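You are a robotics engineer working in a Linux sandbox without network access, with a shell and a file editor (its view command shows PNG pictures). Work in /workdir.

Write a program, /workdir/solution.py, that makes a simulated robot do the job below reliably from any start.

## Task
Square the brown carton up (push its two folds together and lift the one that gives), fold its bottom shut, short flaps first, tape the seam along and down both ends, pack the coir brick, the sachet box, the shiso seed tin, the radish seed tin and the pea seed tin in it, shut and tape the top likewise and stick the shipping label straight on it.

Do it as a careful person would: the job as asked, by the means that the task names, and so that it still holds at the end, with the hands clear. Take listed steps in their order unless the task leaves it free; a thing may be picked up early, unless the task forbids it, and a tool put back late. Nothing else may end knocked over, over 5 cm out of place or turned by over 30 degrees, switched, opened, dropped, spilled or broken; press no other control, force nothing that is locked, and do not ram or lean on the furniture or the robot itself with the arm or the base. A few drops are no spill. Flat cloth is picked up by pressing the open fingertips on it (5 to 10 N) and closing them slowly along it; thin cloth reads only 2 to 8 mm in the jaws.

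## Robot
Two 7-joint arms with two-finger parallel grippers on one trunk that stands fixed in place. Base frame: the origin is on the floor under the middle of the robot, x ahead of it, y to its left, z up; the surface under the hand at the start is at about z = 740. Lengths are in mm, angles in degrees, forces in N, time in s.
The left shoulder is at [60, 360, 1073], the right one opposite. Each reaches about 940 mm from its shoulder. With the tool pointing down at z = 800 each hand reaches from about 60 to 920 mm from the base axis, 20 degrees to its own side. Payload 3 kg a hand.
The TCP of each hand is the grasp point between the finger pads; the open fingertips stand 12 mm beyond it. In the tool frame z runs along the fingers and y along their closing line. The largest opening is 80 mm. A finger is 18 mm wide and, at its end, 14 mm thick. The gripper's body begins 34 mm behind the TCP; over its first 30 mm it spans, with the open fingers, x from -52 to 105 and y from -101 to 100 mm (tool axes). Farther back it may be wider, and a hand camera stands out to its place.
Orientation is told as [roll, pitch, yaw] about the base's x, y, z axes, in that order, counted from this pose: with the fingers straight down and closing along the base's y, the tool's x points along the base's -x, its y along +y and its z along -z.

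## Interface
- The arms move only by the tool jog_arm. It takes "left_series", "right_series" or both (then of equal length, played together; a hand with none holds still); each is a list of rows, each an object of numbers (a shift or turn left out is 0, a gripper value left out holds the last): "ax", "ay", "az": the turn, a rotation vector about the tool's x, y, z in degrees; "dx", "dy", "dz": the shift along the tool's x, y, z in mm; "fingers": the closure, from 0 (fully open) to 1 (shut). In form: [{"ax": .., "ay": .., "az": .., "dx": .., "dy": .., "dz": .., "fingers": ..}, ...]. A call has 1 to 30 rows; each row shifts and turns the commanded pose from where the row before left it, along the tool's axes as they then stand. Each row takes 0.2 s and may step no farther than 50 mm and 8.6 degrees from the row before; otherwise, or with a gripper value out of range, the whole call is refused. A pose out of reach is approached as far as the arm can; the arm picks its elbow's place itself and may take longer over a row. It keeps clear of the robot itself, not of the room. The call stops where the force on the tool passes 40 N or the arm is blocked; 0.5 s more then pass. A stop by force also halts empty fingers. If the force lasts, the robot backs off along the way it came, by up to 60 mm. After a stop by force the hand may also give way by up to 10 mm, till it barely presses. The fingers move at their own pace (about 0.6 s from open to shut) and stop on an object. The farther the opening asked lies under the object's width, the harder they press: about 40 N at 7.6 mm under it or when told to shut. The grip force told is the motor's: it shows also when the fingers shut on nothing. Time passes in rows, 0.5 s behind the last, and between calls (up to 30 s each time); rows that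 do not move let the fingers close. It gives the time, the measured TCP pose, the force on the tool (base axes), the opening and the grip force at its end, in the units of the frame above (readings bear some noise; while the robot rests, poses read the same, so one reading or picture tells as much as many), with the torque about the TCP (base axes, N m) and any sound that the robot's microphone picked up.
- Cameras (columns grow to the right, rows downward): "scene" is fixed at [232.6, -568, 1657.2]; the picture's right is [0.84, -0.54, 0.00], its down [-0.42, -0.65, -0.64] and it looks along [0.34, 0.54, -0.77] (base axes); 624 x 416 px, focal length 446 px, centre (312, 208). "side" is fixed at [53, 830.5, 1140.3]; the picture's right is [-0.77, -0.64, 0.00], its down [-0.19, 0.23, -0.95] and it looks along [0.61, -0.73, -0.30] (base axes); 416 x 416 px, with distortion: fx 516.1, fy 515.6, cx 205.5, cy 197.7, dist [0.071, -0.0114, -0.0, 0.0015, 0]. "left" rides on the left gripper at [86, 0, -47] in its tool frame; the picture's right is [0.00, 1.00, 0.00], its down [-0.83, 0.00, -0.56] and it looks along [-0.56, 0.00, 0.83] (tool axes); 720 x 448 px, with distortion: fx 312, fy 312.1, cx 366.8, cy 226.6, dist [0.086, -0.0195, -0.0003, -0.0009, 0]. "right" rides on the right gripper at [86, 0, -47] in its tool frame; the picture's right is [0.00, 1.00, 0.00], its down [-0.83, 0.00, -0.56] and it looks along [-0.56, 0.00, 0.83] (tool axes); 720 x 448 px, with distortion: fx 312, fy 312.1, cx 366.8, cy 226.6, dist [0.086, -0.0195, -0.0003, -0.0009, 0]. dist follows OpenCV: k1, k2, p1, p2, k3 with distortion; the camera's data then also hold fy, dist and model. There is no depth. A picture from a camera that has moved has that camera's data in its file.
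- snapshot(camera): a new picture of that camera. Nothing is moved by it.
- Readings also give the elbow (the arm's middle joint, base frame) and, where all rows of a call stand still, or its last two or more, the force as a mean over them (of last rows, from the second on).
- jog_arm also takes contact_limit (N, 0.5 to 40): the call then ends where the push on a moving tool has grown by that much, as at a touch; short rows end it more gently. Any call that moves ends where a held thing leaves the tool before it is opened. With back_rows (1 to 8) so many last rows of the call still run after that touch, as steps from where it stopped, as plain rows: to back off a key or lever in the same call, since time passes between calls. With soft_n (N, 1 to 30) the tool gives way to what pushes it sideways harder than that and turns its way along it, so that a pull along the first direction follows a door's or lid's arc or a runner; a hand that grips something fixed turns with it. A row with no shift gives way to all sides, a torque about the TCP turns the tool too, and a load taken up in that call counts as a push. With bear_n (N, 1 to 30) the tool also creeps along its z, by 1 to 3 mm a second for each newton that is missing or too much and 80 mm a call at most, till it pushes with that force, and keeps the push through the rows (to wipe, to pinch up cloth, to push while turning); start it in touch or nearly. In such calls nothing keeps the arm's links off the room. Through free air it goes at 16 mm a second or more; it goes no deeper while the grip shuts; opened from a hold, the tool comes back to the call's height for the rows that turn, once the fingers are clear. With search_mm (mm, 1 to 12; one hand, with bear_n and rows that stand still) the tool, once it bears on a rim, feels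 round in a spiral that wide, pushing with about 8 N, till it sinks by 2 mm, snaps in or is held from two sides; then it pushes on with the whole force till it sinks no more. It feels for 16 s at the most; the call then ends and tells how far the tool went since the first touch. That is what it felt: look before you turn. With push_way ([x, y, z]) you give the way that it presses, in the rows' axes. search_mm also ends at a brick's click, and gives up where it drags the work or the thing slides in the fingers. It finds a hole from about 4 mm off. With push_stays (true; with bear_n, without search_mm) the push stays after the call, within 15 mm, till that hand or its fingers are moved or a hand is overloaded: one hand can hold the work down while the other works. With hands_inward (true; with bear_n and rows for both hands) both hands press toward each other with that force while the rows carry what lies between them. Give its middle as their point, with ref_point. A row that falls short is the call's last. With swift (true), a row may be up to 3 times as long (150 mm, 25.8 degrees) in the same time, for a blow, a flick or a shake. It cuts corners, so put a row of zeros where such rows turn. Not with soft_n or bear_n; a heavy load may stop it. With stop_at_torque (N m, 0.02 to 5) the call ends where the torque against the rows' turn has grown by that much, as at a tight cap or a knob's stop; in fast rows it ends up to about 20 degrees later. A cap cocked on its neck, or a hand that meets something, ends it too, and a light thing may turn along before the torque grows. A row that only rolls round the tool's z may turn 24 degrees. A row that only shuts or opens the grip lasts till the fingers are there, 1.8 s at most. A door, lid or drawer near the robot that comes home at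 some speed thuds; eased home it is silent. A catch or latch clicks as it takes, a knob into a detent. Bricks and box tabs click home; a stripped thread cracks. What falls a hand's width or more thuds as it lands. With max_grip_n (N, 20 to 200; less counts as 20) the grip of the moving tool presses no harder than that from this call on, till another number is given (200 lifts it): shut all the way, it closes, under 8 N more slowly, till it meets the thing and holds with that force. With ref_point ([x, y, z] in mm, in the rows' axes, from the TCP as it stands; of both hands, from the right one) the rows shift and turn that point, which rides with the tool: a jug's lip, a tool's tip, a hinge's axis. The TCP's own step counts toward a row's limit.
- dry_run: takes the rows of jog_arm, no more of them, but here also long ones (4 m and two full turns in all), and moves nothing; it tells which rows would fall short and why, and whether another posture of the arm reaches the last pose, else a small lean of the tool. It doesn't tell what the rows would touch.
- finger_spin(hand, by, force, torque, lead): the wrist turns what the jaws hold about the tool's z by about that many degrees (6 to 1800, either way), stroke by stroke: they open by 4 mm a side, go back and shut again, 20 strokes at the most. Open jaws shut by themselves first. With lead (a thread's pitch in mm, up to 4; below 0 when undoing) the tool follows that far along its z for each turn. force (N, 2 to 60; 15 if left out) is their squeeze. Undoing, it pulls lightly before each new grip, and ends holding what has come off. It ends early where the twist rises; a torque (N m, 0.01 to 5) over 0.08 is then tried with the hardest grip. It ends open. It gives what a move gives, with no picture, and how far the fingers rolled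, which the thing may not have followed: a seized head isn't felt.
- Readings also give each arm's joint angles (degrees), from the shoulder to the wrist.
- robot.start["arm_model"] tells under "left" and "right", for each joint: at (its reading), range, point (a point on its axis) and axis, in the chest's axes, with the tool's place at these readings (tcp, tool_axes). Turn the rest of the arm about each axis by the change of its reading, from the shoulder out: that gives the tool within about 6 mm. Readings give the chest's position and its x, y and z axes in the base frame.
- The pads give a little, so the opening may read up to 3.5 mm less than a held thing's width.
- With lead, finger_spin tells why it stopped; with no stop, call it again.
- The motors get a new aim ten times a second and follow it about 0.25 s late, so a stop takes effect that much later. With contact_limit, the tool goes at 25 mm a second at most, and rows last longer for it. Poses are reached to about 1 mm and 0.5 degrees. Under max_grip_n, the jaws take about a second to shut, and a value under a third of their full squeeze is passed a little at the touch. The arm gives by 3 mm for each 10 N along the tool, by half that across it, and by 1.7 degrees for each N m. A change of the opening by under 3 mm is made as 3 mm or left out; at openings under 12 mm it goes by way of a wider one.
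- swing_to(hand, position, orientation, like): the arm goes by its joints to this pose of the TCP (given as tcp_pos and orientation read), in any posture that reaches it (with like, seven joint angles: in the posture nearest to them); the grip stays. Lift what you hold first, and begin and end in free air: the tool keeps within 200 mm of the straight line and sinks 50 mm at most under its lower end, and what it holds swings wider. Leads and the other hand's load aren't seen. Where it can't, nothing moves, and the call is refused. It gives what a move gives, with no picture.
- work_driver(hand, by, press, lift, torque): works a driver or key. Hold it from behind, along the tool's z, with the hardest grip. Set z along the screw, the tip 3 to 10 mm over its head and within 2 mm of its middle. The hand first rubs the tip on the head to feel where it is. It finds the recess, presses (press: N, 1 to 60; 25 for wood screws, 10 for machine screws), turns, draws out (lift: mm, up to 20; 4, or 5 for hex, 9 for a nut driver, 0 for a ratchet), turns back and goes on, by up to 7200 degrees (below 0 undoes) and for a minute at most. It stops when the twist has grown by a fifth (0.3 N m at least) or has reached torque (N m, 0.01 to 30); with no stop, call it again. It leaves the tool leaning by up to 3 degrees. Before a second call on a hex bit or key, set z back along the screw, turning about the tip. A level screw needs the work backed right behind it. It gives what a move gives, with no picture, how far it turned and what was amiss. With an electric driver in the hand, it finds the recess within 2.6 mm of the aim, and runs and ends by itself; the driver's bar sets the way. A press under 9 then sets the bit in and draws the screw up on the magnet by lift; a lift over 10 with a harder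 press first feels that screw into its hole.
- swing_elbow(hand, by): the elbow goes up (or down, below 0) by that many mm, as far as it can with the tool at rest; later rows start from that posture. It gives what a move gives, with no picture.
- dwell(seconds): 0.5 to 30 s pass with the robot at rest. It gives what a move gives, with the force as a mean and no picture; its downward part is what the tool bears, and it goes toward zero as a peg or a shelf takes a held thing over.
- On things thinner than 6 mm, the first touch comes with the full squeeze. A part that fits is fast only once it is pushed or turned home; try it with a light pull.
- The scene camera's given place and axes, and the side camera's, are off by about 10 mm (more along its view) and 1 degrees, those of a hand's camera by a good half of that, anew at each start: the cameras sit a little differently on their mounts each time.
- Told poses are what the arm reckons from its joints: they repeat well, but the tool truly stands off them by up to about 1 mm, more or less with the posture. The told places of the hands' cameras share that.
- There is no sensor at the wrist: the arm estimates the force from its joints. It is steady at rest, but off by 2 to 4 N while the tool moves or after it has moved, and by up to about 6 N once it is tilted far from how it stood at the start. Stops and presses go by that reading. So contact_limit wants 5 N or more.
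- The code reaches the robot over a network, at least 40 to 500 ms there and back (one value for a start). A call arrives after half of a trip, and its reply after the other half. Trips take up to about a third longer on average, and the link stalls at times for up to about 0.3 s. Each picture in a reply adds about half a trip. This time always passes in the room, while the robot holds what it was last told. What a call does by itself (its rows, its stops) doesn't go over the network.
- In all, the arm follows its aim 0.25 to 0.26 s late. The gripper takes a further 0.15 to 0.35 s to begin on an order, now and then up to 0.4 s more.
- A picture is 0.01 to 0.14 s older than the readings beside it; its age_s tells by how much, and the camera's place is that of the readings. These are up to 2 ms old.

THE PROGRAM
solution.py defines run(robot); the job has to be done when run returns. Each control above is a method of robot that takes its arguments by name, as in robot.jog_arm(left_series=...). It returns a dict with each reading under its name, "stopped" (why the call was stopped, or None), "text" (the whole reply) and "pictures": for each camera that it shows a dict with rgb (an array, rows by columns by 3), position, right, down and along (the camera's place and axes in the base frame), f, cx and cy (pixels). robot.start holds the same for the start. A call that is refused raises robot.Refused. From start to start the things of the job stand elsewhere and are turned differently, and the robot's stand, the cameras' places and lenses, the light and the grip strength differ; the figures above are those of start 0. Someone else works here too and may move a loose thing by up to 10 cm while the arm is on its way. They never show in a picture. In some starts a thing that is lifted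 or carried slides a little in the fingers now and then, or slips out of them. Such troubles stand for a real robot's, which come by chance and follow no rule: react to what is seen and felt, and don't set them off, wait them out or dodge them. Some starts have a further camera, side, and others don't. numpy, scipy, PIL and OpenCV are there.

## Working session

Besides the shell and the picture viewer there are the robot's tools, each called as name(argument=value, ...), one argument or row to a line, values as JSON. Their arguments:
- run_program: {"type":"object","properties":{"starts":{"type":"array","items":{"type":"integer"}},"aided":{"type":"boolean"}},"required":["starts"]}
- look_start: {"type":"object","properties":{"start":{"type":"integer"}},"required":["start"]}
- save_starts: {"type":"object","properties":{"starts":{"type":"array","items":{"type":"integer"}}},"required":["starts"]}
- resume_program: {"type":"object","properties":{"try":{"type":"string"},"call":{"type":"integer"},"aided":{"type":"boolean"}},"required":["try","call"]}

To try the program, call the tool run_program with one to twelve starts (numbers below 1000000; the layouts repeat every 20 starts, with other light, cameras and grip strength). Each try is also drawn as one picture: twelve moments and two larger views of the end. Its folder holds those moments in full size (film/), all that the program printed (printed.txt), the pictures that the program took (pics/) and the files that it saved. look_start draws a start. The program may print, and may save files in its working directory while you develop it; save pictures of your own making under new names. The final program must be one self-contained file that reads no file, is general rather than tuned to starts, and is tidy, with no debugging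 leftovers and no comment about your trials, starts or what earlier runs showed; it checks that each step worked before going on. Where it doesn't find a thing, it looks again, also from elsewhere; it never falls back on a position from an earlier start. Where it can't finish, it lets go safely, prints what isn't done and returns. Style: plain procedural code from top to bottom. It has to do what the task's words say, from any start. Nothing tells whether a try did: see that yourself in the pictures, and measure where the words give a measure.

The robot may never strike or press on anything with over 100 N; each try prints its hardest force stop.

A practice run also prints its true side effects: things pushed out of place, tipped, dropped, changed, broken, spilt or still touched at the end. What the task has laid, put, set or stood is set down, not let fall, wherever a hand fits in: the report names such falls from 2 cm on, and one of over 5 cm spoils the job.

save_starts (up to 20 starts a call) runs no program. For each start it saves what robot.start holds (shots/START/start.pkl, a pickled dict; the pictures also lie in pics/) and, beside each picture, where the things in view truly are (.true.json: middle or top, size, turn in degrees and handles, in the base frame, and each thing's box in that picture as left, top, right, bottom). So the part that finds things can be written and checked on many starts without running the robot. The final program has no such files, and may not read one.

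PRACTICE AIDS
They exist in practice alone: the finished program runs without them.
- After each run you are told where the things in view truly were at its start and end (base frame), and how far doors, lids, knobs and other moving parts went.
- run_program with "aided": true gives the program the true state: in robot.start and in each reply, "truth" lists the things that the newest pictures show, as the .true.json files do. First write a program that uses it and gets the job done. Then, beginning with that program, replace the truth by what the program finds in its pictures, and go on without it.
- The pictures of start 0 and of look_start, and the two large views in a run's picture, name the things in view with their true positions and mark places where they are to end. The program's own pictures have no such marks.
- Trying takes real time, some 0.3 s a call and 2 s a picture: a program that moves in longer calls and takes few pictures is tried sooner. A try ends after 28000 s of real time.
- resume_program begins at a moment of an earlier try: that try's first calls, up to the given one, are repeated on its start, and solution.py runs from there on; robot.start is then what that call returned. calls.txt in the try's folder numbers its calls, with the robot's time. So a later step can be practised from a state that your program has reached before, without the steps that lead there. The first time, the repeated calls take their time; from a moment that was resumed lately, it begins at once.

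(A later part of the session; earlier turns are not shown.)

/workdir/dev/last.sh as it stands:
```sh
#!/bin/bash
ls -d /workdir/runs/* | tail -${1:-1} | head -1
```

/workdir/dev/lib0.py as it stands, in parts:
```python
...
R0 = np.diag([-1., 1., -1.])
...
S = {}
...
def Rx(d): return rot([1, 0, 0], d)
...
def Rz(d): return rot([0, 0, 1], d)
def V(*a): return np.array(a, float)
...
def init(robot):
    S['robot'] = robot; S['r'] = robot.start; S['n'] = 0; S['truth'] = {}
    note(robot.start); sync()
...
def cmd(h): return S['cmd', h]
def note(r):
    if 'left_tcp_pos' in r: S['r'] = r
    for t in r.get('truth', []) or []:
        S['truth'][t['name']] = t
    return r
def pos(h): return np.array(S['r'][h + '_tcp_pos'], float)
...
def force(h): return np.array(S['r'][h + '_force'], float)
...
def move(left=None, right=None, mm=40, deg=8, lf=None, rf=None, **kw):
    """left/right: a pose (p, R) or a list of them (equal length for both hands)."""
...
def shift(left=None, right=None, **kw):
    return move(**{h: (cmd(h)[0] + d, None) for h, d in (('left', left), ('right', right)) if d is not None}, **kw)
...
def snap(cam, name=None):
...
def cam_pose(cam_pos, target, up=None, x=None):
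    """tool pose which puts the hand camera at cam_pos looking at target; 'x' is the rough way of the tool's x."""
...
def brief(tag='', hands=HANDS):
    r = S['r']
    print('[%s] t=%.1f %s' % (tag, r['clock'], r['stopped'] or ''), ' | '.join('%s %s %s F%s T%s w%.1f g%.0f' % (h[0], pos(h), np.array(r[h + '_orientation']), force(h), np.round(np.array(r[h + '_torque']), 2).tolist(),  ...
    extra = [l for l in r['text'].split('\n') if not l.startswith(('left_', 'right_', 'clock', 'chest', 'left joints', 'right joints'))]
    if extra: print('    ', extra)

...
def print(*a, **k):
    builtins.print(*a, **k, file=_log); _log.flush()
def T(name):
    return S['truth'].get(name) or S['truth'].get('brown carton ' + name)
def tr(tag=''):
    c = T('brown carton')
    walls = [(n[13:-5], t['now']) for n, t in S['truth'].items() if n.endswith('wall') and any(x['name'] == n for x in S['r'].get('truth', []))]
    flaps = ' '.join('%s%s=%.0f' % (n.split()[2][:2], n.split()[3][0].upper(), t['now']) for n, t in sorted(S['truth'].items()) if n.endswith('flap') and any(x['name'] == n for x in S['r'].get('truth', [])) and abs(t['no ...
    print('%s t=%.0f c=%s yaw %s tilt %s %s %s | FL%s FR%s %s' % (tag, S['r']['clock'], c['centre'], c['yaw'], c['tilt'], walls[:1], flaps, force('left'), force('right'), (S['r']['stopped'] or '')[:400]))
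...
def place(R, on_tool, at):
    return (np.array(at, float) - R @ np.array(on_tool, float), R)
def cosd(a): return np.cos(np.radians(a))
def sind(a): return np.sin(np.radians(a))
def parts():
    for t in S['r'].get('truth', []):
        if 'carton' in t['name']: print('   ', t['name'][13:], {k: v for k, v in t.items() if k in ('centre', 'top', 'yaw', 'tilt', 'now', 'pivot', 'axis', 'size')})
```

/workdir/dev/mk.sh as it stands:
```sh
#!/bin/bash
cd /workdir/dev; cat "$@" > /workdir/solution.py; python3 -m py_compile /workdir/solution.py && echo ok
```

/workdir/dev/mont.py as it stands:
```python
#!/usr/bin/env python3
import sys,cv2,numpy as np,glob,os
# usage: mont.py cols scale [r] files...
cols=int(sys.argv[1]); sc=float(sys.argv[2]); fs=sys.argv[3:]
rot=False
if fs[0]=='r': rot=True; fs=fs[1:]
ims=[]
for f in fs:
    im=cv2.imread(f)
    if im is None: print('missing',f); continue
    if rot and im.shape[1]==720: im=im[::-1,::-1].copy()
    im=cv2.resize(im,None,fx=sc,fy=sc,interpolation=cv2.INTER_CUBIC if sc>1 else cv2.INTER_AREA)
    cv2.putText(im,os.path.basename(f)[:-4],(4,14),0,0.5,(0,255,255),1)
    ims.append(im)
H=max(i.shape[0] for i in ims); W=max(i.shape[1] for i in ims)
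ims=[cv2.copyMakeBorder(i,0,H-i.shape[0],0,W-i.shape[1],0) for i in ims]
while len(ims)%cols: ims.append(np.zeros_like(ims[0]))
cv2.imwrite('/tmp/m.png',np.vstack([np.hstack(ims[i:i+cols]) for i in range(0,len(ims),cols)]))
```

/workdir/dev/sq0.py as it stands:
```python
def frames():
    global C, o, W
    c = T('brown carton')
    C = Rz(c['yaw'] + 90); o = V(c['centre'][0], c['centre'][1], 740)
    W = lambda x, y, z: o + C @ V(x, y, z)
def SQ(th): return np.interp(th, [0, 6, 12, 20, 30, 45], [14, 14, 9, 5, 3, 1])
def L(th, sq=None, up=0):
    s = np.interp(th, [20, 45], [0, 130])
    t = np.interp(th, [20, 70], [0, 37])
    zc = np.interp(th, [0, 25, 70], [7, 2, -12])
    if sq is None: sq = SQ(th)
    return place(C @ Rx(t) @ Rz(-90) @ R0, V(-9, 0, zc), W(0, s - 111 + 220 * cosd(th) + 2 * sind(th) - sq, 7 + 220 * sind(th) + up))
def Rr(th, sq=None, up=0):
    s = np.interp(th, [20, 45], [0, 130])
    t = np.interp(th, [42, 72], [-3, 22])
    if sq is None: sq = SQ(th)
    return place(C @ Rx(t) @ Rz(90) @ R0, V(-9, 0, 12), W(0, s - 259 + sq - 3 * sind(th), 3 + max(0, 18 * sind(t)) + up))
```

```bash
cd $(/workdir/dev/last.sh); cat log.txt; ../../dev/mont.py 3 0.7 side1.png side2.png a2.png r0.png r1.png r2.png
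```

```text
pushed t=8 c=[561.0, 105.0, 742.0] yaw -90.0 tilt 0 [('back', 178.0)]  | FL[ 0.3 34.1  3.4] FR[ -0.5 -31.5   5.3] 
th 5 t=10 c=[561.0, 104.0, 750.0] yaw -90.0 tilt 4 [('back', 174.3)]  | FL[ 0.3 32.7  0.7] FR[  0.2 -33.    2.2] 
th 12 t=11 c=[561.0, 102.0, 763.0] yaw -90.0 tilt 11 [('back', 167.2)]  | FL[ 1.9 22.3  2.1] FR[ -0.1 -22.2  -0.9] 
th 20 t=13 c=[560.0, 98.0, 777.0] yaw -90.0 tilt 19 [('back', 159.6)]  | FL[ 0.9 13.9  2.4] FR[  0.4 -13.6  -1.9] 
th 30 t=15 c=[560.0, 143.0, 794.0] yaw -90.0 tilt 28 [('back', 150.4)]  | FL[1.  6.  2.5] FR[  0.3 -10.6  -2.4] 
th 40 t=17 c=[560.0, 177.0, 806.0] yaw -90.0 tilt 34 [('back', 145.8)]  | FL[0.8 2.9 2.6] FR[-0.4 -2.4  0.9] stopped in row 6 (right hand): the force on the tool passed its limit at 40 N (the readings are from after the stop); the commanded pose is now the measured one
th 50 t=18 c=[560.0, 188.0, 809.0] yaw -91.0 tilt 36 [('back', 143.8)]  | FL[0.  2.2 2.1] FR[ 0.  -1.7 -0.7] stopped in row 3 (right hand): the force on the tool passed its limit at 40 N (the readings are from after the stop); the commanded pose is now the measured one
th 60 t=21 c=[561.0, 186.0, 833.0] yaw -90.0 tilt 55 [('back', 121.7)]  | FL[ 1.1 11.7 15.1] FR[-0.3 -8.1 -2.2] 
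th 70 t=22 c=[561.0, 170.0, 842.0] yaw -90.0 tilt 65 [('back', 110.9)]  | FL[-0.4 10.7 19.8] FR[ 0.2 -5.8 -1.4] 
th 75 t=24 c=[561.0, 161.0, 846.0] yaw -90.0 tilt 70 [('back', 105.2)]  | FL[-1.9 10.3 24.6] FR[ 0.1 -6.1 -0.5] 
down t=26 c=[561.0, 161.0, 846.0] yaw -90.0 tilt 70 [('back', 105.3)] riT=1 | FL[-0.9 12.3 29.9] FR[-0.1 -6.1 -0.2] 
right away t=27 c=[561.0, 109.0, 825.0] yaw -90.0 tilt 50 [('back', 84.7)] riT=1 | FL[ 0.8 10.3 13. ] FR[-0.8 -8.2 -4.1] 
th 85 t=32 c=[568.0, 172.0, 745.0] yaw -106.0 tilt 2 [('back', 142.5)] riT=1 | FL[0.5 2.3 3.1] FR[-0.8  0.5 -0.1] 
th 95 t=34 c=[568.0, 172.0, 745.0] yaw -106.0 tilt 2 [('back', 142.5)] riT=1 | FL[0.2 0.7 2. ] FR[-0.7  1.   0. ] 
th 105 t=36 c=[568.0, 172.0, 745.0] yaw -106.0 tilt 2 [('back', 142.5)] riT=1 | FL[-0.7  1.4  2.4] FR[-0.8  0.9  0.1] 
th 115 t=39 c=[568.0, 172.0, 745.0] yaw -106.0 tilt 2 [('back', 142.5)] riT=1 | FL[ 0.7 17.6 14.9] FR[ -0.3 -16.6 -10.8] 
th 122 t=42 c=[568.0, 172.0, 745.0] yaw -106.0 tilt 2 [('back', 142.5)] riT=1 | FL[ 0.6 -0.4  2.4] FR[ 0.3 -0.8  0. ] stopped in row 3 (left hand): the force on the tool passed its limit at 43 N (the readings are from after the stop) (hand on the other arm); the commanded pose is now the measured one
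th 110 t=46 c=[568.0, 172.0, 745.0] yaw -106.0 tilt 2 [('back', 142.5)] riT=1 | FL[ 0.5 -1.3  0.4] FR[-1.3  0.5 -0.6] 
th 100 t=48 c=[568.0, 172.0, 745.0] yaw -106.0 tilt 2 [('back', 142.5)] riT=1 | FL[ 1.1 -1.1  1.7] FR[-1.4  0.5 -0.5] 
th 90 t=50 c=[568.0, 172.0, 745.0] yaw -106.0 tilt 2 [('back', 142.5)] riT=1 | FL[0.1 0.  1.3] FR[-1.3  0.6 -0.1] 
th 80 t=52 c=[568.0, 172.0, 745.0] yaw -106.0 tilt 2 [('back', 142.5)] riT=1 | FL[ 0.4 -1.   1.7] FR[-1.1  1.   0.3] 
free t=53 c=[568.0, 172.0, 745.0] yaw -106.0 tilt 2 [('back', 142.5)] riT=1 | FL[ 1.1 -0.4  0.9] FR[-0.5  0.3  0. ] 
 t=53 c=[568.0, 172.0, 745.0] yaw -106.0 tilt 2 [('back', 142.5)] riT=1 | FL[ 1.1 -0.4  0.9] FR[-0.5  0.3  0. ] 
     {'centre': [568.0, 172.0, 745.0], 'size': [220.0, 101.0, 4.0], 'yaw': -106.0, 'tilt': 2}
    inside {'top': [524.0, 182.0, 822.0], 'size': [208.0, 138.0], 'yaw': -106.0}
    right wall {'centre': [520.0, 6.0, 786.0], 'axis': [-0.96, 0.28, 0.0], 'pivot': [537.0, 66.0, 743.0], 'now': 37.5}
    right bottom flap {'centre': [438.0, 30.0, 786.0], 'axis': [0.23, 0.78, -0.58], 'pivot': [475.0, 19.0, 786.0], 'now': 0.1}
    back wall {'centre': [534.0, 54.0, 836.0], 'axis': [-0.96, 0.28, 0.0], 'pivot': [503.0, -51.0, 831.0], 'now': 142.5}
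    right top flap {'centre': [602.0, -17.0, 786.0], 'axis': [-0.23, -0.78, 0.58], 'pivot': [565.0, -7.0, 786.0], 'now': 1.2}
    back bottom flap {'centre': [449.0, 79.0, 836.0], 'axis': [-0.28, -0.96, -0.03], 'pivot': [485.0, 68.0, 836.0], 'now': -0.0}
    back top flap {'centre': [619.0, 30.0, 836.0], 'axis': [0.28, 0.96, 0.03], 'pivot': [583.0, 40.0, 836.0], 'now': -0.0}
    left wall {'centre': [582.0, 220.0, 796.0], 'axis': [-0.96, 0.28, 0.0], 'pivot': [564.0, 160.0, 838.0], 'now': 37.5}
```

View /tmp/m.png

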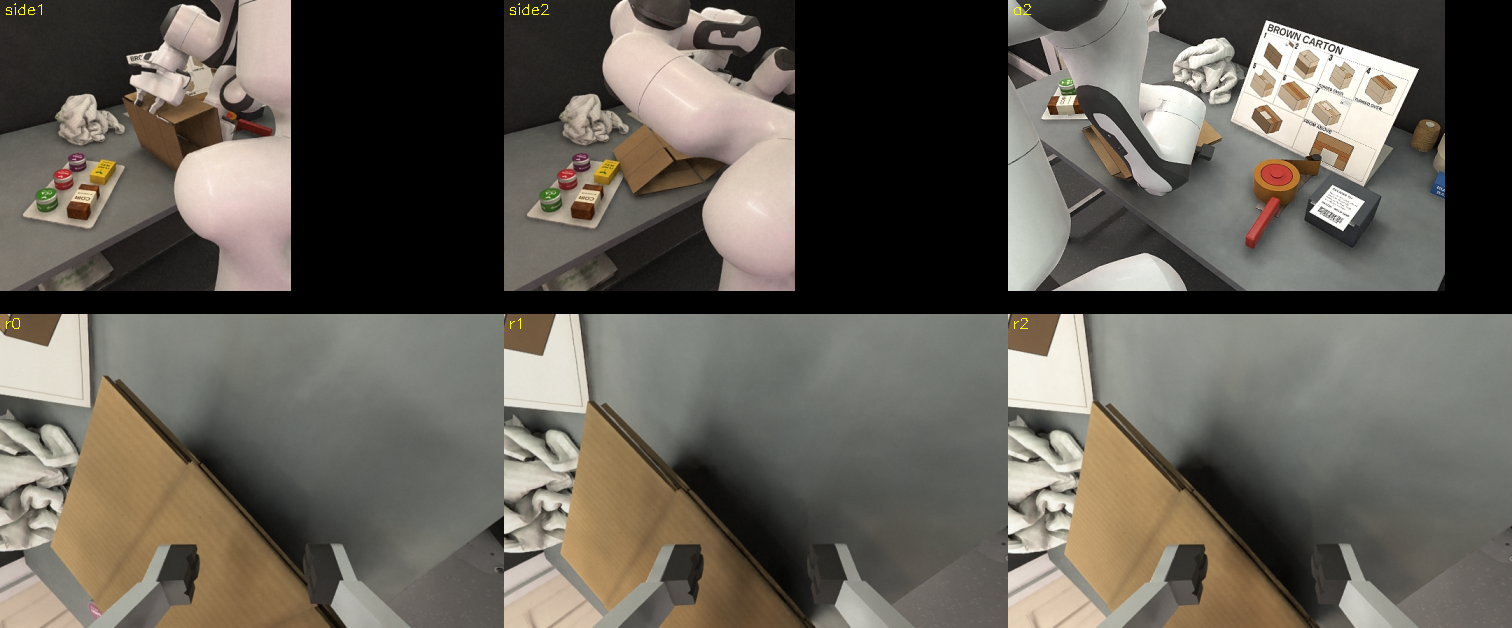

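```bash
cd /workdir/dev; cat > e12.py <<'EOF'
def run(robot):
    init(robot)
    global C, o, W
    C = Rz(0); o = V(560, 105, 740); W = lambda x, y, z: o + C @ V(x, y, z)
    S['cmd', 'left'] = L(20); S['cmd', 'right'] = Rr(20)
    last = 20
    for th in (25, 30, 35, 40, 45):
        a = np.linspace(last, th, 3)[1:]; last = th
        move(left=[L(t) for t in a], right=[Rr(t) for t in a], mm=4); tr('th %d' % th); print('    ', pos('right') - cmd('right')[0], pos('left') - cmd('left')[0], pos('right'), np.round(S['r']['right_joint angles']))
    def L2(th):
        p, R = L(th); return (p + V(0, 130 - np.interp(th, [20, 45], [0, 130]), 0), R)
    def arc(a, b):
        move(left=[L2(t) for t in np.linspace(a, b, 2 + int(abs(a - b) / 4))[1:]], mm=12)
    def rest(tag):
        p = cmd('left'); shift(left=V(0, 15, 0)); tr(tag); move(left=p)
    for t in (38, 31, 24, 17, 12): arc(last, t); last = t; tr('back %d' % t)
    arc(12, 45); tr('45 again'); robot.dwell(seconds=30); last = 45
    for t in (38, 31, 24, 17, 12): arc(last, t); last = t; tr('back %d' % t)
EOF
./mk.sh lib0.py sq0.py e12.py; sed -n 1,8p ../runs/016_start16/calls.txt
```

```text
ok
1 3.2 s jog_arm
2 5.3 s jog_arm
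3 5.7 s snapshot
4 8.3 s jog_arm
5 9.7 s jog_arm
6 11.2 s jog_arm
7 12.7 s jog_arm
8 14.8 s jog_arm
```

resume_program(
  try="016_start16",
  call=7,
  aided=true,
)

```text
start 16: the program ran to its end; ended at 77 s after 17 calls; force stops 0; side effects: kit carton is still touched; kit carton back is still touched; picture: runs/017_start16/film.png
truly, at the start (base frame, mm): brown carton middle [560.0, 105.0, 742.0], turned -90.0 degrees; coir brick middle [514.0, 429.0, 763.0], turned 44.0 degrees; brown carton inside top [515.0, 105.0, 818.0], turned -90.0 degrees; sachet box middle [606.0, 323.0, 761.0], turned 37.0 degrees; shiso seed tin middle [691.0, 368.0, 766.0], turned 33.0 degrees; radish seed tin middle [631.0, 438.0, 766.0], turned 43.0 degrees; pea seed tin middle [571.0, 507.0, 766.0], turned 53.0 degrees; shipping label middle [622.0, -400.0, 815.0], turned -90.0 degrees; brown carton back bottom flap middle [471.0, -45.0, 751.0], turned to 0.0 degrees (shut 90.0, open 0.0); brown carton right bottom flap middle [475.0, -80.0, 744.0], turned to -0.0 degrees (shut 90.0, open 0.0); brown carton back wall middle [560.0, -45.0, 751.0], turned to 178.0 degrees (shut 90.0, open 0.0); brown carton right wall middle [560.0, -80.0, 744.0], turned to 2.0 degrees (shut 90.0, open 0.0); picking board middle [595.0, 406.0, 743.0], turned 41.0 degrees; brown carton back top flap middle [649.0, -45.0, 751.0], turned to 0.0 degrees (shut 90.0, open 0.0); brown carton right top flap middle [645.0, -80.0, 744.0], turned to -0.0 degrees (shut 90.0, open 0.0); brown carton front bottom flap middle [471.0, 105.0, 742.0], turned to 0.0 degrees (shut 90.0, open 0.0)
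truly, at the end (base frame, mm): brown carton middle [560.0, 227.0, 766.0], turned -90.0 degrees; coir brick middle [514.0, 429.0, 763.0], turned 44.0 degrees; brown carton inside top [515.0, 210.0, 841.0], turned -90.0 degrees; sachet box middle [606.0, 323.0, 761.0], turned 37.0 degrees; shiso seed tin middle [691.0, 368.0, 766.0], turned 33.0 degrees; radish seed tin middle [631.0, 438.0, 766.0], turned 43.0 degrees; pea seed tin middle [571.0, 507.0, 766.0], turned 53.0 degrees; shipping label middle [622.0, -400.0, 815.0], turned -90.0 degrees; brown carton left wall middle [560.0, 259.0, 797.0], turned to 14.6 degrees (shut 90.0, open 0.0); brown carton right wall middle [560.0, 44.0, 744.0], turned to 14.6 degrees (shut 90.0, open 0.0); picking board middle [595.0, 406.0, 743.0], turned 41.0 degrees; brown carton back wall middle [560.0, 76.0, 775.0], turned to 165.4 degrees (shut 90.0, open 0.0); brown carton left bottom flap middle [475.0, 259.0, 797.0], turned to 0.0 degrees (shut 90.0, open 0.0); brown carton right bottom flap middle [476.0, 44.0, 745.0], turned to 1.2 degrees (shut 90.0, open 0.0); brown carton left top flap middle [645.0, 259.0, 797.0], turned to 0.0 degrees (shut 90.0, open 0.0); brown carton right top flap middle [645.0, 44.0, 745.0], turned to 0.1 degrees (shut 90.0, open 0.0)
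truly, parts that move: brown carton back bottom flap turns from 90 (shut) to 0 (open) degrees: 0 at the start, -0.3 to 0 on the way, -0.3 at the end; brown carton right bottom flap turns from 90 (shut) to 0 (open) degrees: -0 at the start, -0 to 1.2 on the way, 1.2 at the end; brown carton back wall turns from 90 (shut) to 0 (open) degrees: 178 at the start, 135.7 to 178 on the way, 165.4 at the end; brown carton right wall turns from 90 (shut) to 0 (open) degrees: 2 at the start, 2 to 44.3 on the way, 14.6 at the end; brown carton back top flap turns from 90 (shut) to 0 (open) degrees: 0 at the start, 0 to 0 on the way, 0 at the end; brown carton right top flap turns from 90 (shut) to 0 (open) degrees: -0 at the start, -0 to 0.1 on the way, 0.1 at the end; brown carton front bottom flap turns from 90 (shut) to 0 (open) degrees: 0 at the start, 0 to 0 on the way, 0 at the end; brown carton left wall turns from 90 (shut) to 0 (open) degrees: 2 at the start, 2 to 44.3 on the way, 14.6 at the end
```

```bash
cd $(/workdir/dev/last.sh); cat log.txt
```

```text
th 25 t=15 c=[561.0, 121.0, 786.0] yaw -90.0 tilt 23 [('left', 25.0)]  | FL[1.3 9.1 3. ] FR[  0.  -13.6  -2.4] 
     [-0.2 -7.2 -2.5] [0.8 3.3 0.7] [ 559.8 -140.8  753. ] [ 24.  34.   0. 124.  -7.  23. -59.]
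th 30 t=18 c=[561.0, 143.0, 794.0] yaw -90.0 tilt 28 [('left', 29.8)]  | FL[ 1.2 10.2  4.6] FR[  1.1 -10.3  -0.8] 
     [-0.3 -5.8 -1.8] [1.  3.1 1.1] [ 559.7 -114.7  753.7] [ 26.  35.   0. 122.  -8.  25. -57.]
th 35 t=20 c=[561.0, 164.0, 801.0] yaw -90.0 tilt 33 [('left', 34.2)]  | FL[0.1 6.1 4.3] FR[  0.1 -10.   -1.2] 
     [-0.2 -6.  -2.5] [0.9 2.1 1.4] [559.8 -89.7 753. ] [ 28.  36.   1. 119.  -8.  26. -55.]
th 40 t=23 c=[560.0, 185.0, 808.0] yaw -90.0 tilt 37 [('left', 38.9)]  | FL[1.  5.4 2.6] FR[ 0.2 -8.2 -1.1] 
     [-0.1 -5.4 -1.8] [0.1 2.3 1.7] [559.9 -64.  753.7] [ 29.  38.   1. 116.  -8.  28. -53.]
th 45 t=25 c=[561.0, 205.0, 815.0] yaw -90.0 tilt 41 [('left', 43.3)]  | FL[0.1 5.1 4.5] FR[ 1.5 -8.  -0.9] 
     [ 0.1 -5.2 -1.7] [0.5 2.  1.3] [560.1 -39.2 753.4] [ 29.  39.   3. 114.  -6.  27. -53.]
back 38 t=27 c=[560.0, 213.0, 805.0] yaw -90.0 tilt 35 [('left', 37.1)]  | FL[0.6 6.6 4.6] FR[ 1.5 -7.6 -0.8] 
back 31 t=28 c=[561.0, 219.0, 795.0] yaw -90.0 tilt 29 [('left', 30.9)]  | FL[1.4 5.3 4.1] FR[ 0.8 -6.4  0. ] 
back 24 t=30 c=[561.0, 223.0, 784.0] yaw -90.0 tilt 22 [('left', 24.4)]  | FL[0.6 6.2 5.3] FR[ 0.6 -7.3  0.5] 
back 17 t=32 c=[561.0, 226.0, 772.0] yaw -90.0 tilt 16 [('left', 17.8)]  | FL[0.4 8.5 3.7] FR[ 0.  -8.2  1.2] 
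back 12 t=33 c=[561.0, 227.0, 766.0] yaw -90.0 tilt 12 [('left', 13.7)] riB=1 | FL[0.2 8.7 4.6] FR[-0.2 -9.8  0.2] 
45 again t=38 c=[560.0, 205.0, 816.0] yaw -90.0 tilt 42 [('left', 44.2)] riB=1 | FL[2.8 6.2 4.3] FR[-0.6 -6.5 -1.2] 
back 38 t=70 c=[560.0, 212.0, 807.0] yaw -90.0 tilt 36 [('left', 38.3)] riB=1 | FL[1.2 2.7 3.8] FR[-0.3 -6.2 -1. ] 
back 31 t=72 c=[560.0, 218.0, 797.0] yaw -90.0 tilt 30 [('left', 32.0)] riB=1 | FL[1.2 3.7 3.8] FR[-0.8 -7.1  0.1] 
back 24 t=74 c=[560.0, 223.0, 786.0] yaw -90.0 tilt 24 [('left', 25.7)] riB=1 | FL[1.4 5.1 4.1] FR[-0.6 -7.2  0.6] 
back 17 t=75 c=[560.0, 226.0, 774.0] yaw -90.0 tilt 17 [('left', 19.1)] riB=1 | FL[1.2 6.9 4.1] FR[-0.4 -7.9  0.9] 
back 12 t=77 c=[560.0, 227.0, 766.0] yaw -90.0 tilt 13 [('left', 14.6)] riB=1 | FL[-1.1 10.4  5.9] FR[ 0.4 -9.8  0.4] 
```

```bash
cd /workdir/dev; cat > e13.py <<'EOF'
def run(robot):
    init(robot)
    global C, o, W
    C = Rz(0); o = V(560, 105, 740); W = lambda x, y, z: o + C @ V(x, y, z)
    S['cmd', 'left'] = L(45); S['cmd', 'right'] = Rr(45)
    up = 0; last = 45
    for th in (50, 55, 60, 65, 70, 75):
        up += max(0, (force('left')[2] - 5) * 0.4)
        move(left=L(th, 0, up), right=Rr(th, -1, 2), mm=6); tr('th %d up %.1f' % (th, up))
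    snap('scene', 'a0')
    for k in range(3):
        shift(right=V(0, -6, 0), mm=3); tr('right out')
    shift(right=V(0, -60, 30)); shift(right=V(0, -100, 150)); tr('right away')
    move(right=cam_pose(W(-280, -200, 200), W(0, -70, 100), x=[0, 0, 1])); snap('right', 'r0')
    for th in (82, 90, 98, 106, 114, 122, 130):
        up += (force('left')[2] - 6) * 0.4
        move(left=L(th, 0, up), mm=8); tr('th %d up %.1f' % (th, up))
    snap('right', 'r1')
    for th in (120, 110, 100, 90, 80, 70, 60):
        move(left=L(th, -3, up + 6), mm=12); tr('th %d' % th)
    shift(left=V(0, 30, 30)); snap('right', 'r2'); tr('free'); parts()
EOF
./mk.sh lib0.py sq0.py e13.py; sed -n 1,14p ../runs/017_start16/calls.txt
```

```text
ok
1 3.2 s jog_arm
2 5.3 s jog_arm
3 5.7 s snapshot
4 8.3 s jog_arm
5 9.7 s jog_arm
6 11.2 s jog_arm
7 12.7 s jog_arm
8 15.2 s jog_arm
9 17.7 s jog_arm
10 20.1 s jog_arm
11 22.6 s jog_arm
12 25.2 s jog_arm
13 26.8 s jog_arm
14 28.5 s jog_arm
```

resume_program(
  try="017_start16",
  call=12,
  aided=true,
)

```text
start 16: the program ran to its end; ended at 76 s after 31 calls; force stops 0; side effects: none; picture: runs/018_start16/film.png
truly, at the start (base frame, mm): brown carton middle [560.0, 105.0, 742.0], turned -90.0 degrees; coir brick middle [514.0, 429.0, 763.0], turned 44.0 degrees; brown carton inside top [515.0, 105.0, 818.0], turned -90.0 degrees; sachet box middle [606.0, 323.0, 761.0], turned 37.0 degrees; shiso seed tin middle [691.0, 368.0, 766.0], turned 33.0 degrees; radish seed tin middle [631.0, 438.0, 766.0], turned 43.0 degrees; pea seed tin middle [571.0, 507.0, 766.0], turned 53.0 degrees; shipping label middle [622.0, -400.0, 815.0], turned -90.0 degrees; brown carton back bottom flap middle [471.0, -45.0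, 751.0], turned to 0.0 degrees (shut 90.0, open 0.0); brown carton right bottom flap middle [475.0, -80.0, 744.0], turned to -0.0 degrees (shut 90.0, open 0.0); brown carton back wall middle [560.0, -45.0, 751.0], turned to 178.0 degrees (shut 90.0, open 0.0); brown carton right wall middle [560.0, -80.0, 744.0], turned to 2.0 degrees (shut 90.0, open 0.0); picking board middle [595.0, 406.0, 743.0], turned 41.0 degrees; brown carton back top flap middle [649.0, -45.0, 751.0], turned to 0.0 degrees (shut 90.0, open 0.0); brown carton right top flap middle [645.0, -80.0, 744.0], turned to -0.0 degrees (shut 90.0, open 0.0); brown carton front bottom flap middle [471.0, 105.0, 742.0], turned to 0.0 degrees (shut 90.0, open 0.0)
truly, at the end (base frame, mm): brown carton middle [521.0, 164.0, 760.0], turned -82.0 degrees; coir brick middle [514.0, 429.0, 763.0], turned 44.0 degrees; brown carton inside top [479.0, 145.0, 836.0], turned -82.0 degrees; sachet box middle [606.0, 323.0, 761.0], turned 37.0 degrees; shiso seed tin middle [691.0, 368.0, 766.0], turned 33.0 degrees; radish seed tin middle [631.0, 438.0, 766.0], turned 43.0 degrees; pea seed tin middle [571.0, 507.0, 766.0], turned 53.0 degrees; shipping label middle [622.0, -400.0, 815.0], turned -90.0 degrees; brown carton back bottom flap middle [455.0, 5.0, 795.0], turned to 0.0 degrees (shut 90.0, open 0.0); brown carton right bottom flap middle [464.0, -29.0, 758.0], turned to 1.1 degrees (shut 90.0, open 0.0); brown carton left top flap middle [600.0, 211.0, 798.0], turned to 0.0 degrees (shut 90.0, open 0.0); brown carton left wall middle [516.0, 199.0, 798.0], turned to 21.5 degrees (shut 90.0, open 0.0); brown carton left bottom flap middle [432.0, 186.0, 798.0], turned to 0.0 degrees (shut 90.0, open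 0.0); brown carton back wall middle [543.0, 18.0, 795.0], turned to 158.5 degrees (shut 90.0, open 0.0); brown carton front top flap middle [609.0, 177.0, 761.0], turned to 1.2 degrees (shut 90.0, open 0.0); brown carton right wall middle [548.0, -17.0, 757.0], turned to 21.5 degrees (shut 90.0, open 0.0)
truly, parts that move: brown carton back bottom flap turns from 90 (shut) to 0 (open) degrees: 0 at the start, 0 to 0 on the way, 0 at the end; brown carton right bottom flap turns from 90 (shut) to 0 (open) degrees: -0 at the start, -0 to 1.1 on the way, 1.1 at the end; brown carton back wall turns from 90 (shut) to 0 (open) degrees: 178 at the start, 105.1 to 178 on the way, 158.5 at the end; brown carton right wall turns from 90 (shut) to 0 (open) degrees: 2 at the start, 2 to 74.9 on the way, 21.5 at the end; brown carton back top flap turns from 90 (shut) to 0 (open) degrees: 0 at the start, 0 to 0 on the way, 0 at the end; brown carton right top flap turns from 90 (shut) to 0 (open) degrees: -0 at the start, -0 to 1 on the way, 1 at the end; brown carton front bottom flap turns from 90 (shut) to 0 (open) degrees: 0 at the start, 0 to 1.2 on the way, 1.2 at the end; brown carton left wall turns from 90 (shut) to 0 (open) degrees: 20.4 at the start, 20.4 to 74.9 on the way, 21.5 at the end
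```

```bash
cd $(/workdir/dev/last.sh); cat log.txt; ../../dev/mont.py 2 0.8 a0.png r0.png r1.png r2.png
```

```text
th 50 up 0.0 t=27 c=[560.0, 199.0, 821.0] yaw -90.0 tilt 45 [('left', 48.7)]  | FL[0.3 6.4 3.3] FR[-0.5 -3.5 -2.1] 
th 55 up 0.0 t=28 c=[560.0, 192.0, 827.0] yaw -90.0 tilt 50 [('left', 53.7)]  | FL[1.2 6.2 4.2] FR[-0.4 -3.9 -1.3] 
th 60 up 0.0 t=30 c=[561.0, 184.0, 832.0] yaw -90.0 tilt 54 [('left', 59.0)]  | FL[1.4 7.3 8.7] FR[ 0.2 -4.  -1.1] 
th 65 up 1.5 t=32 c=[560.0, 176.0, 837.0] yaw -90.0 tilt 59 [('left', 63.9)]  | FL[-1.   6.7  6.5] FR[-0.6 -4.4 -1.6] 
th 70 up 2.1 t=33 c=[561.0, 168.0, 841.0] yaw -90.0 tilt 63 [('left', 69.1)]  | FL[ 0.7  5.9 10. ] FR[-0.9 -3.9 -1.3] 
th 75 up 4.1 t=35 c=[561.0, 159.0, 845.0] yaw -90.0 tilt 69 [('left', 74.9)]  | FL[0.5 4.5 9.2] FR[-0.1 -4.9 -0.8] 
right out t=37 c=[560.0, 156.0, 844.0] yaw -90.0 tilt 68 [('left', 73.7)]  | FL[0.9 3.3 6.2] FR[-1.1 -2.8 -0.2] 
right out t=38 c=[560.0, 153.0, 843.0] yaw -90.0 tilt 66 [('left', 72.2)]  | FL[1.6 2.  3.3] FR[-0.5 -1.7  0.4] 
right out t=39 c=[558.0, 151.0, 844.0] yaw -92.0 tilt 65 [('left', 69.2)]  | FL[1.6 2.1 3.2] FR[ 0.2 -1.8  0.4] 
right away t=43 c=[521.0, 164.0, 760.0] yaw -82.0 tilt 10 [('left', 21.5)] frB=1 frT=1 | FL[ 0.4 -0.3  2.4] FR[-0.2  0.2 -1.5] 
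th 82 up 2.4 t=52 c=[521.0, 164.0, 760.0] yaw -82.0 tilt 10 [('left', 21.5)] frT=1 riB=1 | FL[0.  0.8 2.1] FR[-1.   2.1  1.9] 
th 90 up 0.9 t=53 c=[521.0, 164.0, 760.0] yaw -82.0 tilt 10 [('left', 21.5)] frT=1 riB=1 | FL[0.8 0.3 1.8] FR[-1.   2.3  1.9] 
th 98 up -0.8 t=55 c=[521.0, 164.0, 760.0] yaw -82.0 tilt 10 [('left', 21.5)] frT=1 riB=1 | FL[1.9 1.2 1.1] FR[-1.   2.2  2. ] 
th 106 up -2.8 t=56 c=[521.0, 164.0, 760.0] yaw -82.0 tilt 10 [('left', 21.5)] frT=1 riB=1 | FL[0.9 1.3 1.3] FR[-1.   2.4  2.1] 
th 114 up -4.6 t=58 c=[521.0, 164.0, 760.0] yaw -82.0 tilt 10 [('left', 21.5)] frT=1 riB=1 | FL[0.6 1.6 2. ] FR[-1.   2.2  2.1] 
th 122 up -6.2 t=60 c=[521.0, 164.0, 760.0] yaw -82.0 tilt 10 [('left', 21.5)] frT=1 riB=1 | FL[0.3 1.5 2.5] FR[-0.9  2.2  2.1] 
th 130 up -7.6 t=62 c=[521.0, 164.0, 760.0] yaw -82.0 tilt 10 [('left', 21.5)] frB=1 frT=1 riB=1 | FL[0.  0.7 2.4] FR[-1.   2.4  2.1] 
th 120 t=64 c=[521.0, 164.0, 760.0] yaw -82.0 tilt 10 [('left', 21.5)] frT=1 riB=1 | FL[0.9 0.1 1.5] FR[-1.2  2.3  2.2] 
th 110 t=65 c=[521.0, 164.0, 760.0] yaw -82.0 tilt 10 [('left', 21.5)] frT=1 riB=1 | FL[ 1.  -0.3  1.1] FR[-1.1  2.1  1.8] 
th 100 t=67 c=[521.0, 164.0, 760.0] yaw -82.0 tilt 10 [('left', 21.5)] frT=1 riB=1 | FL[ 0.8 -1.4  1.1] FR[-1.2  2.3  2. ] 
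th 90 t=69 c=[521.0, 164.0, 760.0] yaw -82.0 tilt 10 [('left', 21.5)] frT=1 riB=1 | FL[ 0.2 -0.8  2.4] FR[-1.1  2.2  2. ] 
th 80 t=71 c=[521.0, 164.0, 760.0] yaw -82.0 tilt 10 [('left', 21.5)] frT=1 riB=1 | FL[ 1.  -1.3  1.5] FR[-1.1  2.3  2.1] 
th 70 t=72 c=[521.0, 164.0, 760.0] yaw -82.0 tilt 10 [('left', 21.5)] frB=1 frT=1 riB=1 | FL[ 1.  -0.4  1.8] FR[-1.1  2.2  2.1] 
th 60 t=74 c=[521.0, 164.0, 760.0] yaw -82.0 tilt 10 [('left', 21.5)] frB=1 frT=1 riB=1 | FL[ 1.  -1.2  1.1] FR[-1.6  2.7  1.5] 
free t=75 c=[521.0, 164.0, 760.0] yaw -82.0 tilt 10 [('left', 21.5)] frT=1 riB=1 | FL[ 0.6 -0.4  1.5] FR[-1.4  2.6  1.3] 
     {'centre': [521.0, 164.0, 760.0], 'size': [220.0, 101.0, 4.0], 'yaw': -82.0, 'tilt': 10}
    inside {'top': [479.0, 145.0, 836.0], 'size': [208.0, 138.0], 'yaw': -82.0}
    back bottom flap {'centre': [455.0, 5.0, 795.0], 'axis': [0.14, -0.98, -0.17], 'pivot': [493.0, 11.0, 795.0], 'now': 0.0}
    right bottom flap {'centre': [464.0, -29.0, 758.0], 'axis': [-0.14, 0.97, -0.21], 'pivot': [502.0, -23.0, 757.0], 'now': 1.1}
    left top flap {'centre': [600.0, 211.0, 798.0], 'axis': [-0.14, 0.97, -0.21], 'pivot': [562.0, 206.0, 798.0], 'now': 0.0}
    left wall {'centre': [516.0, 199.0, 798.0], 'axis': [-0.99, -0.15, 0.0], 'pivot': [527.0, 126.0, 812.0], 'now': 21.5}
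    left bottom flap {'centre': [432.0, 186.0, 798.0], 'axis': [0.14, -0.97, 0.21], 'pivot': [470.0, 192.0, 798.0], 'now': 0.0}
    back wall {'centre': [543.0, 18.0, 795.0], 'axis': [-0.99, -0.15, 0.0], 'pivot': [559.0, -89.0, 774.0], 'now': 158.5}
    front top flap {'centre': [609.0, 177.0, 761.0], 'axis': [0.14, -0.98, -0.17], 'pivot': [571.0, 171.0, 760.0], 'now': 1.2}
```

View /tmp/m.png

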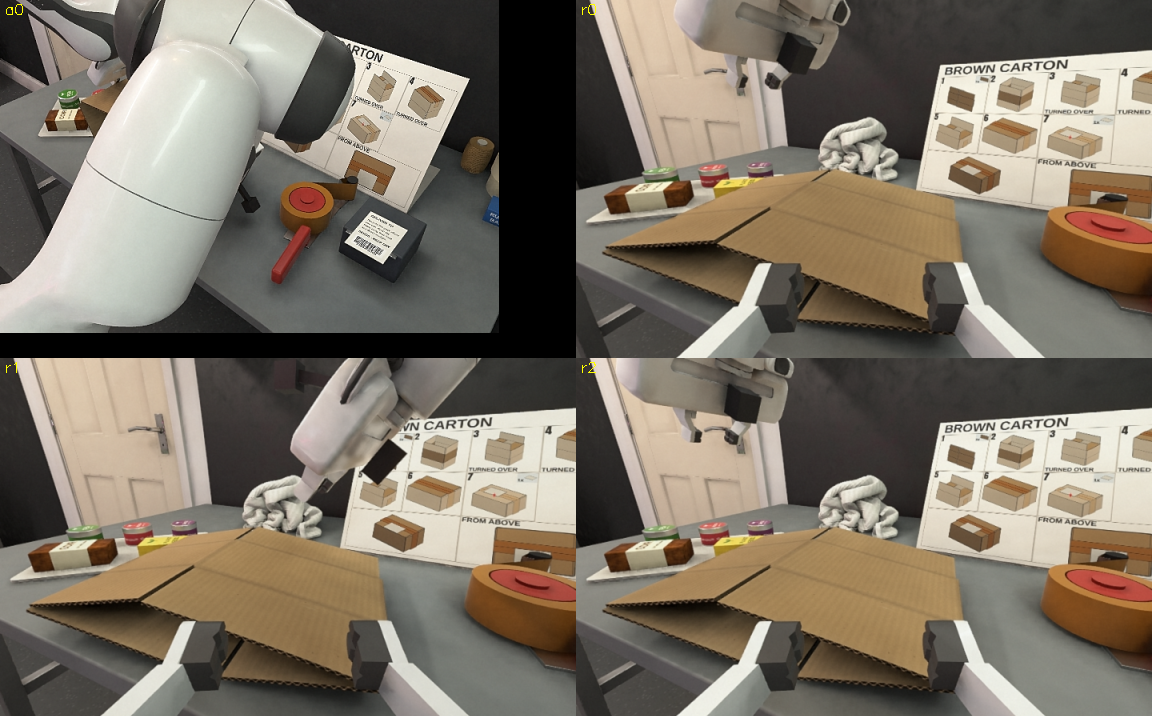

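```bash
cd /workdir/dev; cat > sq0.py <<'EOF'
def frames():
    global C, o, W
    c = T('brown carton')
    C = Rz(c['yaw'] + 90); o = V(c['centre'][0], c['centre'][1], 740)
    W = lambda x, y, z: o + C @ V(x, y, z)
def SQ(th): return np.interp(th, [0, 6, 12, 20, 30, 45], [11, 11, 7, 3, 1, 0])
def slide(th): return np.interp(th, [20, 50], [0, 70])
def boxed(th): return max(0, 40 - 55 * cosd(th) / max(sind(th), 0.01))
def L(th, sq=None, up=0):
    s = slide(th) + boxed(min(th, 90))
    t = np.interp(th, [20, 60], [0, 20])
    zc = np.interp(th, [0, 25, 60, 85], [7, 2, -2, -22])
    if sq is None: sq = SQ(th)
    return place(C @ Rx(t) @ Rz(-90) @ R0, V(-9, 0, zc), W(0, s - 111 + 220 * cosd(th) + 3 * sind(th) - sq, 7 + 220 * sind(th) + up))
def Rr(th, sq=None, up=0):
    if sq is None: sq = SQ(th)
    return place(C @ Rx(-3) @ Rz(90) @ R0, V(-9, 0, 12), W(0, slide(th) - 259 + sq - 3 * sind(th), np.interp(th, [10, 25], [3, 6]) + up))
def down_way(h): return (cmd(h)[1].T @ V(0, 0, -1)).tolist()
EOF
cat > e14.py <<'EOF'
def run(robot):
    init(robot); frames()
    move(left=L(0, -10, 150), right=Rr(0, -7, 150), lf=0.4, rf=0.4)
    move(left=L(0, -10), right=Rr(0, -7), mm=25)
    snap('scene')
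    move(left=L(0), right=Rr(0), mm=3); tr('pushed')
    last = 0
    for th in (5, 12, 20, 30, 40, 50, 60, 70, 80, 88):
        a = np.linspace(last, th, 4)[1:]; last = th
        move(left=[L(t) for t in a], right=[Rr(t) for t in a], mm=6); tr('th %d' % th)
    snap('side', 'side1'); snap('scene', 'a0')
    note(robot.jog_arm(left_series=[{}] * 6, bear_n=8, push_way=down_way('left'), push_stays=True)); brief('bear'); print(pos('left') - cmd('left')[0]); tr()
    for k in range(2):
        shift(right=C @ V(0, -6, 0), mm=3); tr('right out')
    shift(right=C @ V(0, -20, 60)); shift(right=C @ V(0, -150, 150)); tr('right away')
    move(right=cam_pose(W(-280, -260, 200), W(0, -110, 100), x=[0, 0, 1])); snap('right', 'r0')
    for th in (100, 110, 120, 130):
        a = np.linspace(last, th, 4)[1:]; last = th
        move(left=[L(t) for t in a], mm=8, bear_n=5, push_way=down_way('left')); tr('th %d' % th); print(pos('left') - cmd('left')[0])
    snap('right', 'r1')
    for th in (120, 110, 100, 90, 80):
        a = np.linspace(last, th, 4)[1:]; last = th
        move(left=[L(t) for t in a], mm=8, bear_n=4, push_way=down_way('left')); tr('th %d' % th); print(pos('left') - cmd('left')[0])
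    shift(left=C @ V(0, 20, 15), mm=4); tr('up'); shift(left=C @ V(0, 60, 60)); snap('right', 'r2'); tr('free'); parts()
EOF
./mk.sh lib0.py sq0.py e14.py
```

```text
ok
```

run_program(
  starts=[16],
  aided=true,
)

```text
start 16: the program ran to its end; ended at 67 s after 36 calls; force stops 3, the hardest at 40 N; side effects: none; picture: runs/019_start16/film.png
truly, at the start (base frame, mm): brown carton middle [560.0, 105.0, 742.0], turned -90.0 degrees; coir brick middle [514.0, 429.0, 763.0], turned 44.0 degrees; brown carton inside top [515.0, 105.0, 818.0], turned -90.0 degrees; sachet box middle [606.0, 323.0, 761.0], turned 37.0 degrees; shiso seed tin middle [691.0, 368.0, 766.0], turned 33.0 degrees; radish seed tin middle [631.0, 438.0, 766.0], turned 43.0 degrees; pea seed tin middle [571.0, 507.0, 766.0], turned 53.0 degrees; shipping label middle [622.0, -400.0, 815.0], turned -90.0 degrees; brown carton back bottom flap middle [471.0, -45.0, 751.0], turned to 0.0 degrees (shut 90.0, open 0.0); brown carton right bottom flap middle [475.0, -80.0, 744.0], turned to -0.0 degrees (shut 90.0, open 0.0); brown carton back wall middle [560.0, -45.0, 751.0], turned to 178.0 degrees (shut 90.0, open 0.0); brown carton right wall middle [560.0, -80.0, 744.0], turned to 2.0 degrees (shut 90.0, open 0.0); picking board middle [595.0, 406.0, 743.0], turned 41.0 degrees; brown carton back top flap middle [649.0, -45.0, 751.0], turned to 0.0 degrees (shut 90.0, open 0.0); brown carton right top flap middle [645.0, -80.0, 744.0], turned to -0.0 degrees (shut 90.0, open 0.0); brown carton front bottom flap middle [471.0, 105.0, 742.0], turned to 0.0 degrees (shut 90.0, open 0.0)
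truly, at the end (base frame, mm): brown carton middle [563.0, 122.0, 742.0], turned -90.0 degrees; coir brick middle [514.0, 429.0, 763.0], turned 44.0 degrees; brown carton inside top [518.0, 123.0, 819.0], turned -90.0 degrees; sachet box middle [606.0, 323.0, 761.0], turned 37.0 degrees; shiso seed tin middle [691.0, 368.0, 766.0], turned 33.0 degrees; radish seed tin middle [631.0, 438.0, 766.0], turned 43.0 degrees; pea seed tin middle [571.0, 507.0, 766.0], turned 53.0 degrees; shipping label middle [622.0, -400.0, 815.0], turned -90.0 degrees; brown carton right bottom flap middle [477.0, -59.0, 767.0], turned to 0.1 degrees (shut 90.0, open 0.0); brown carton back bottom flap middle [473.0, -19.0, 795.0], turned to -0.0 degrees (shut 90.0, open 0.0); brown carton left wall middle [563.0, 162.0, 770.0], turned to 19.3 degrees (shut 90.0, open 0.0); brown carton left bottom flap middle [478.0, 163.0, 770.0], turned to 0.1 degrees (shut 90.0, open 0.0); brown carton left top flap middle [648.0, 162.0, 770.0], turned to 0.1 degrees (shut 90.0, open 0.0); brown carton right wall middle [562.0, -59.0, 767.0], turned to 19.3 degrees (shut 90.0, open 0.0); brown carton back wall middle [562.0, -19.0, 795.0], turned to 160.7 degrees (shut 90.0, open 0.0); brown carton front bottom flap middle [474.0, 123.0, 742.0], turned to -0.0 degrees (shut 90.0, open 0.0)
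truly, parts that move: brown carton back bottom flap turns from 90 (shut) to 0 (open) degrees: 0 at the start, 0 to 0 on the way, -0 at the end; brown carton right bottom flap turns from 90 (shut) to 0 (open) degrees: -0 at the start, -0 to 0.1 on the way, 0.1 at the end; brown carton back wall turns from 90 (shut) to 0 (open) degrees: 178 at the start, 113.2 to 178 on the way, 160.7 at the end; brown carton right wall turns from 90 (shut) to 0 (open) degrees: 2 at the start, 2 to 66.8 on the way, 19.3 at the end; brown carton back top flap turns from 90 (shut) to 0 (open) degrees: 0 at the start, 0 to 0 on the way, -0 at the end; brown carton right top flap turns from 90 (shut) to 0 (open) degrees: -0 at the start, -0 to 0.2 on the way, 0.2 at the end; brown carton front bottom flap turns from 90 (shut) to 0 (open) degrees: 0 at the start, 0 to 0 on the way, -0 at the end; brown carton left wall turns from 90 (shut) to 0 (open) degrees: 2 at the start, 2 to 66.8 on the way, 19.3 at the end
```

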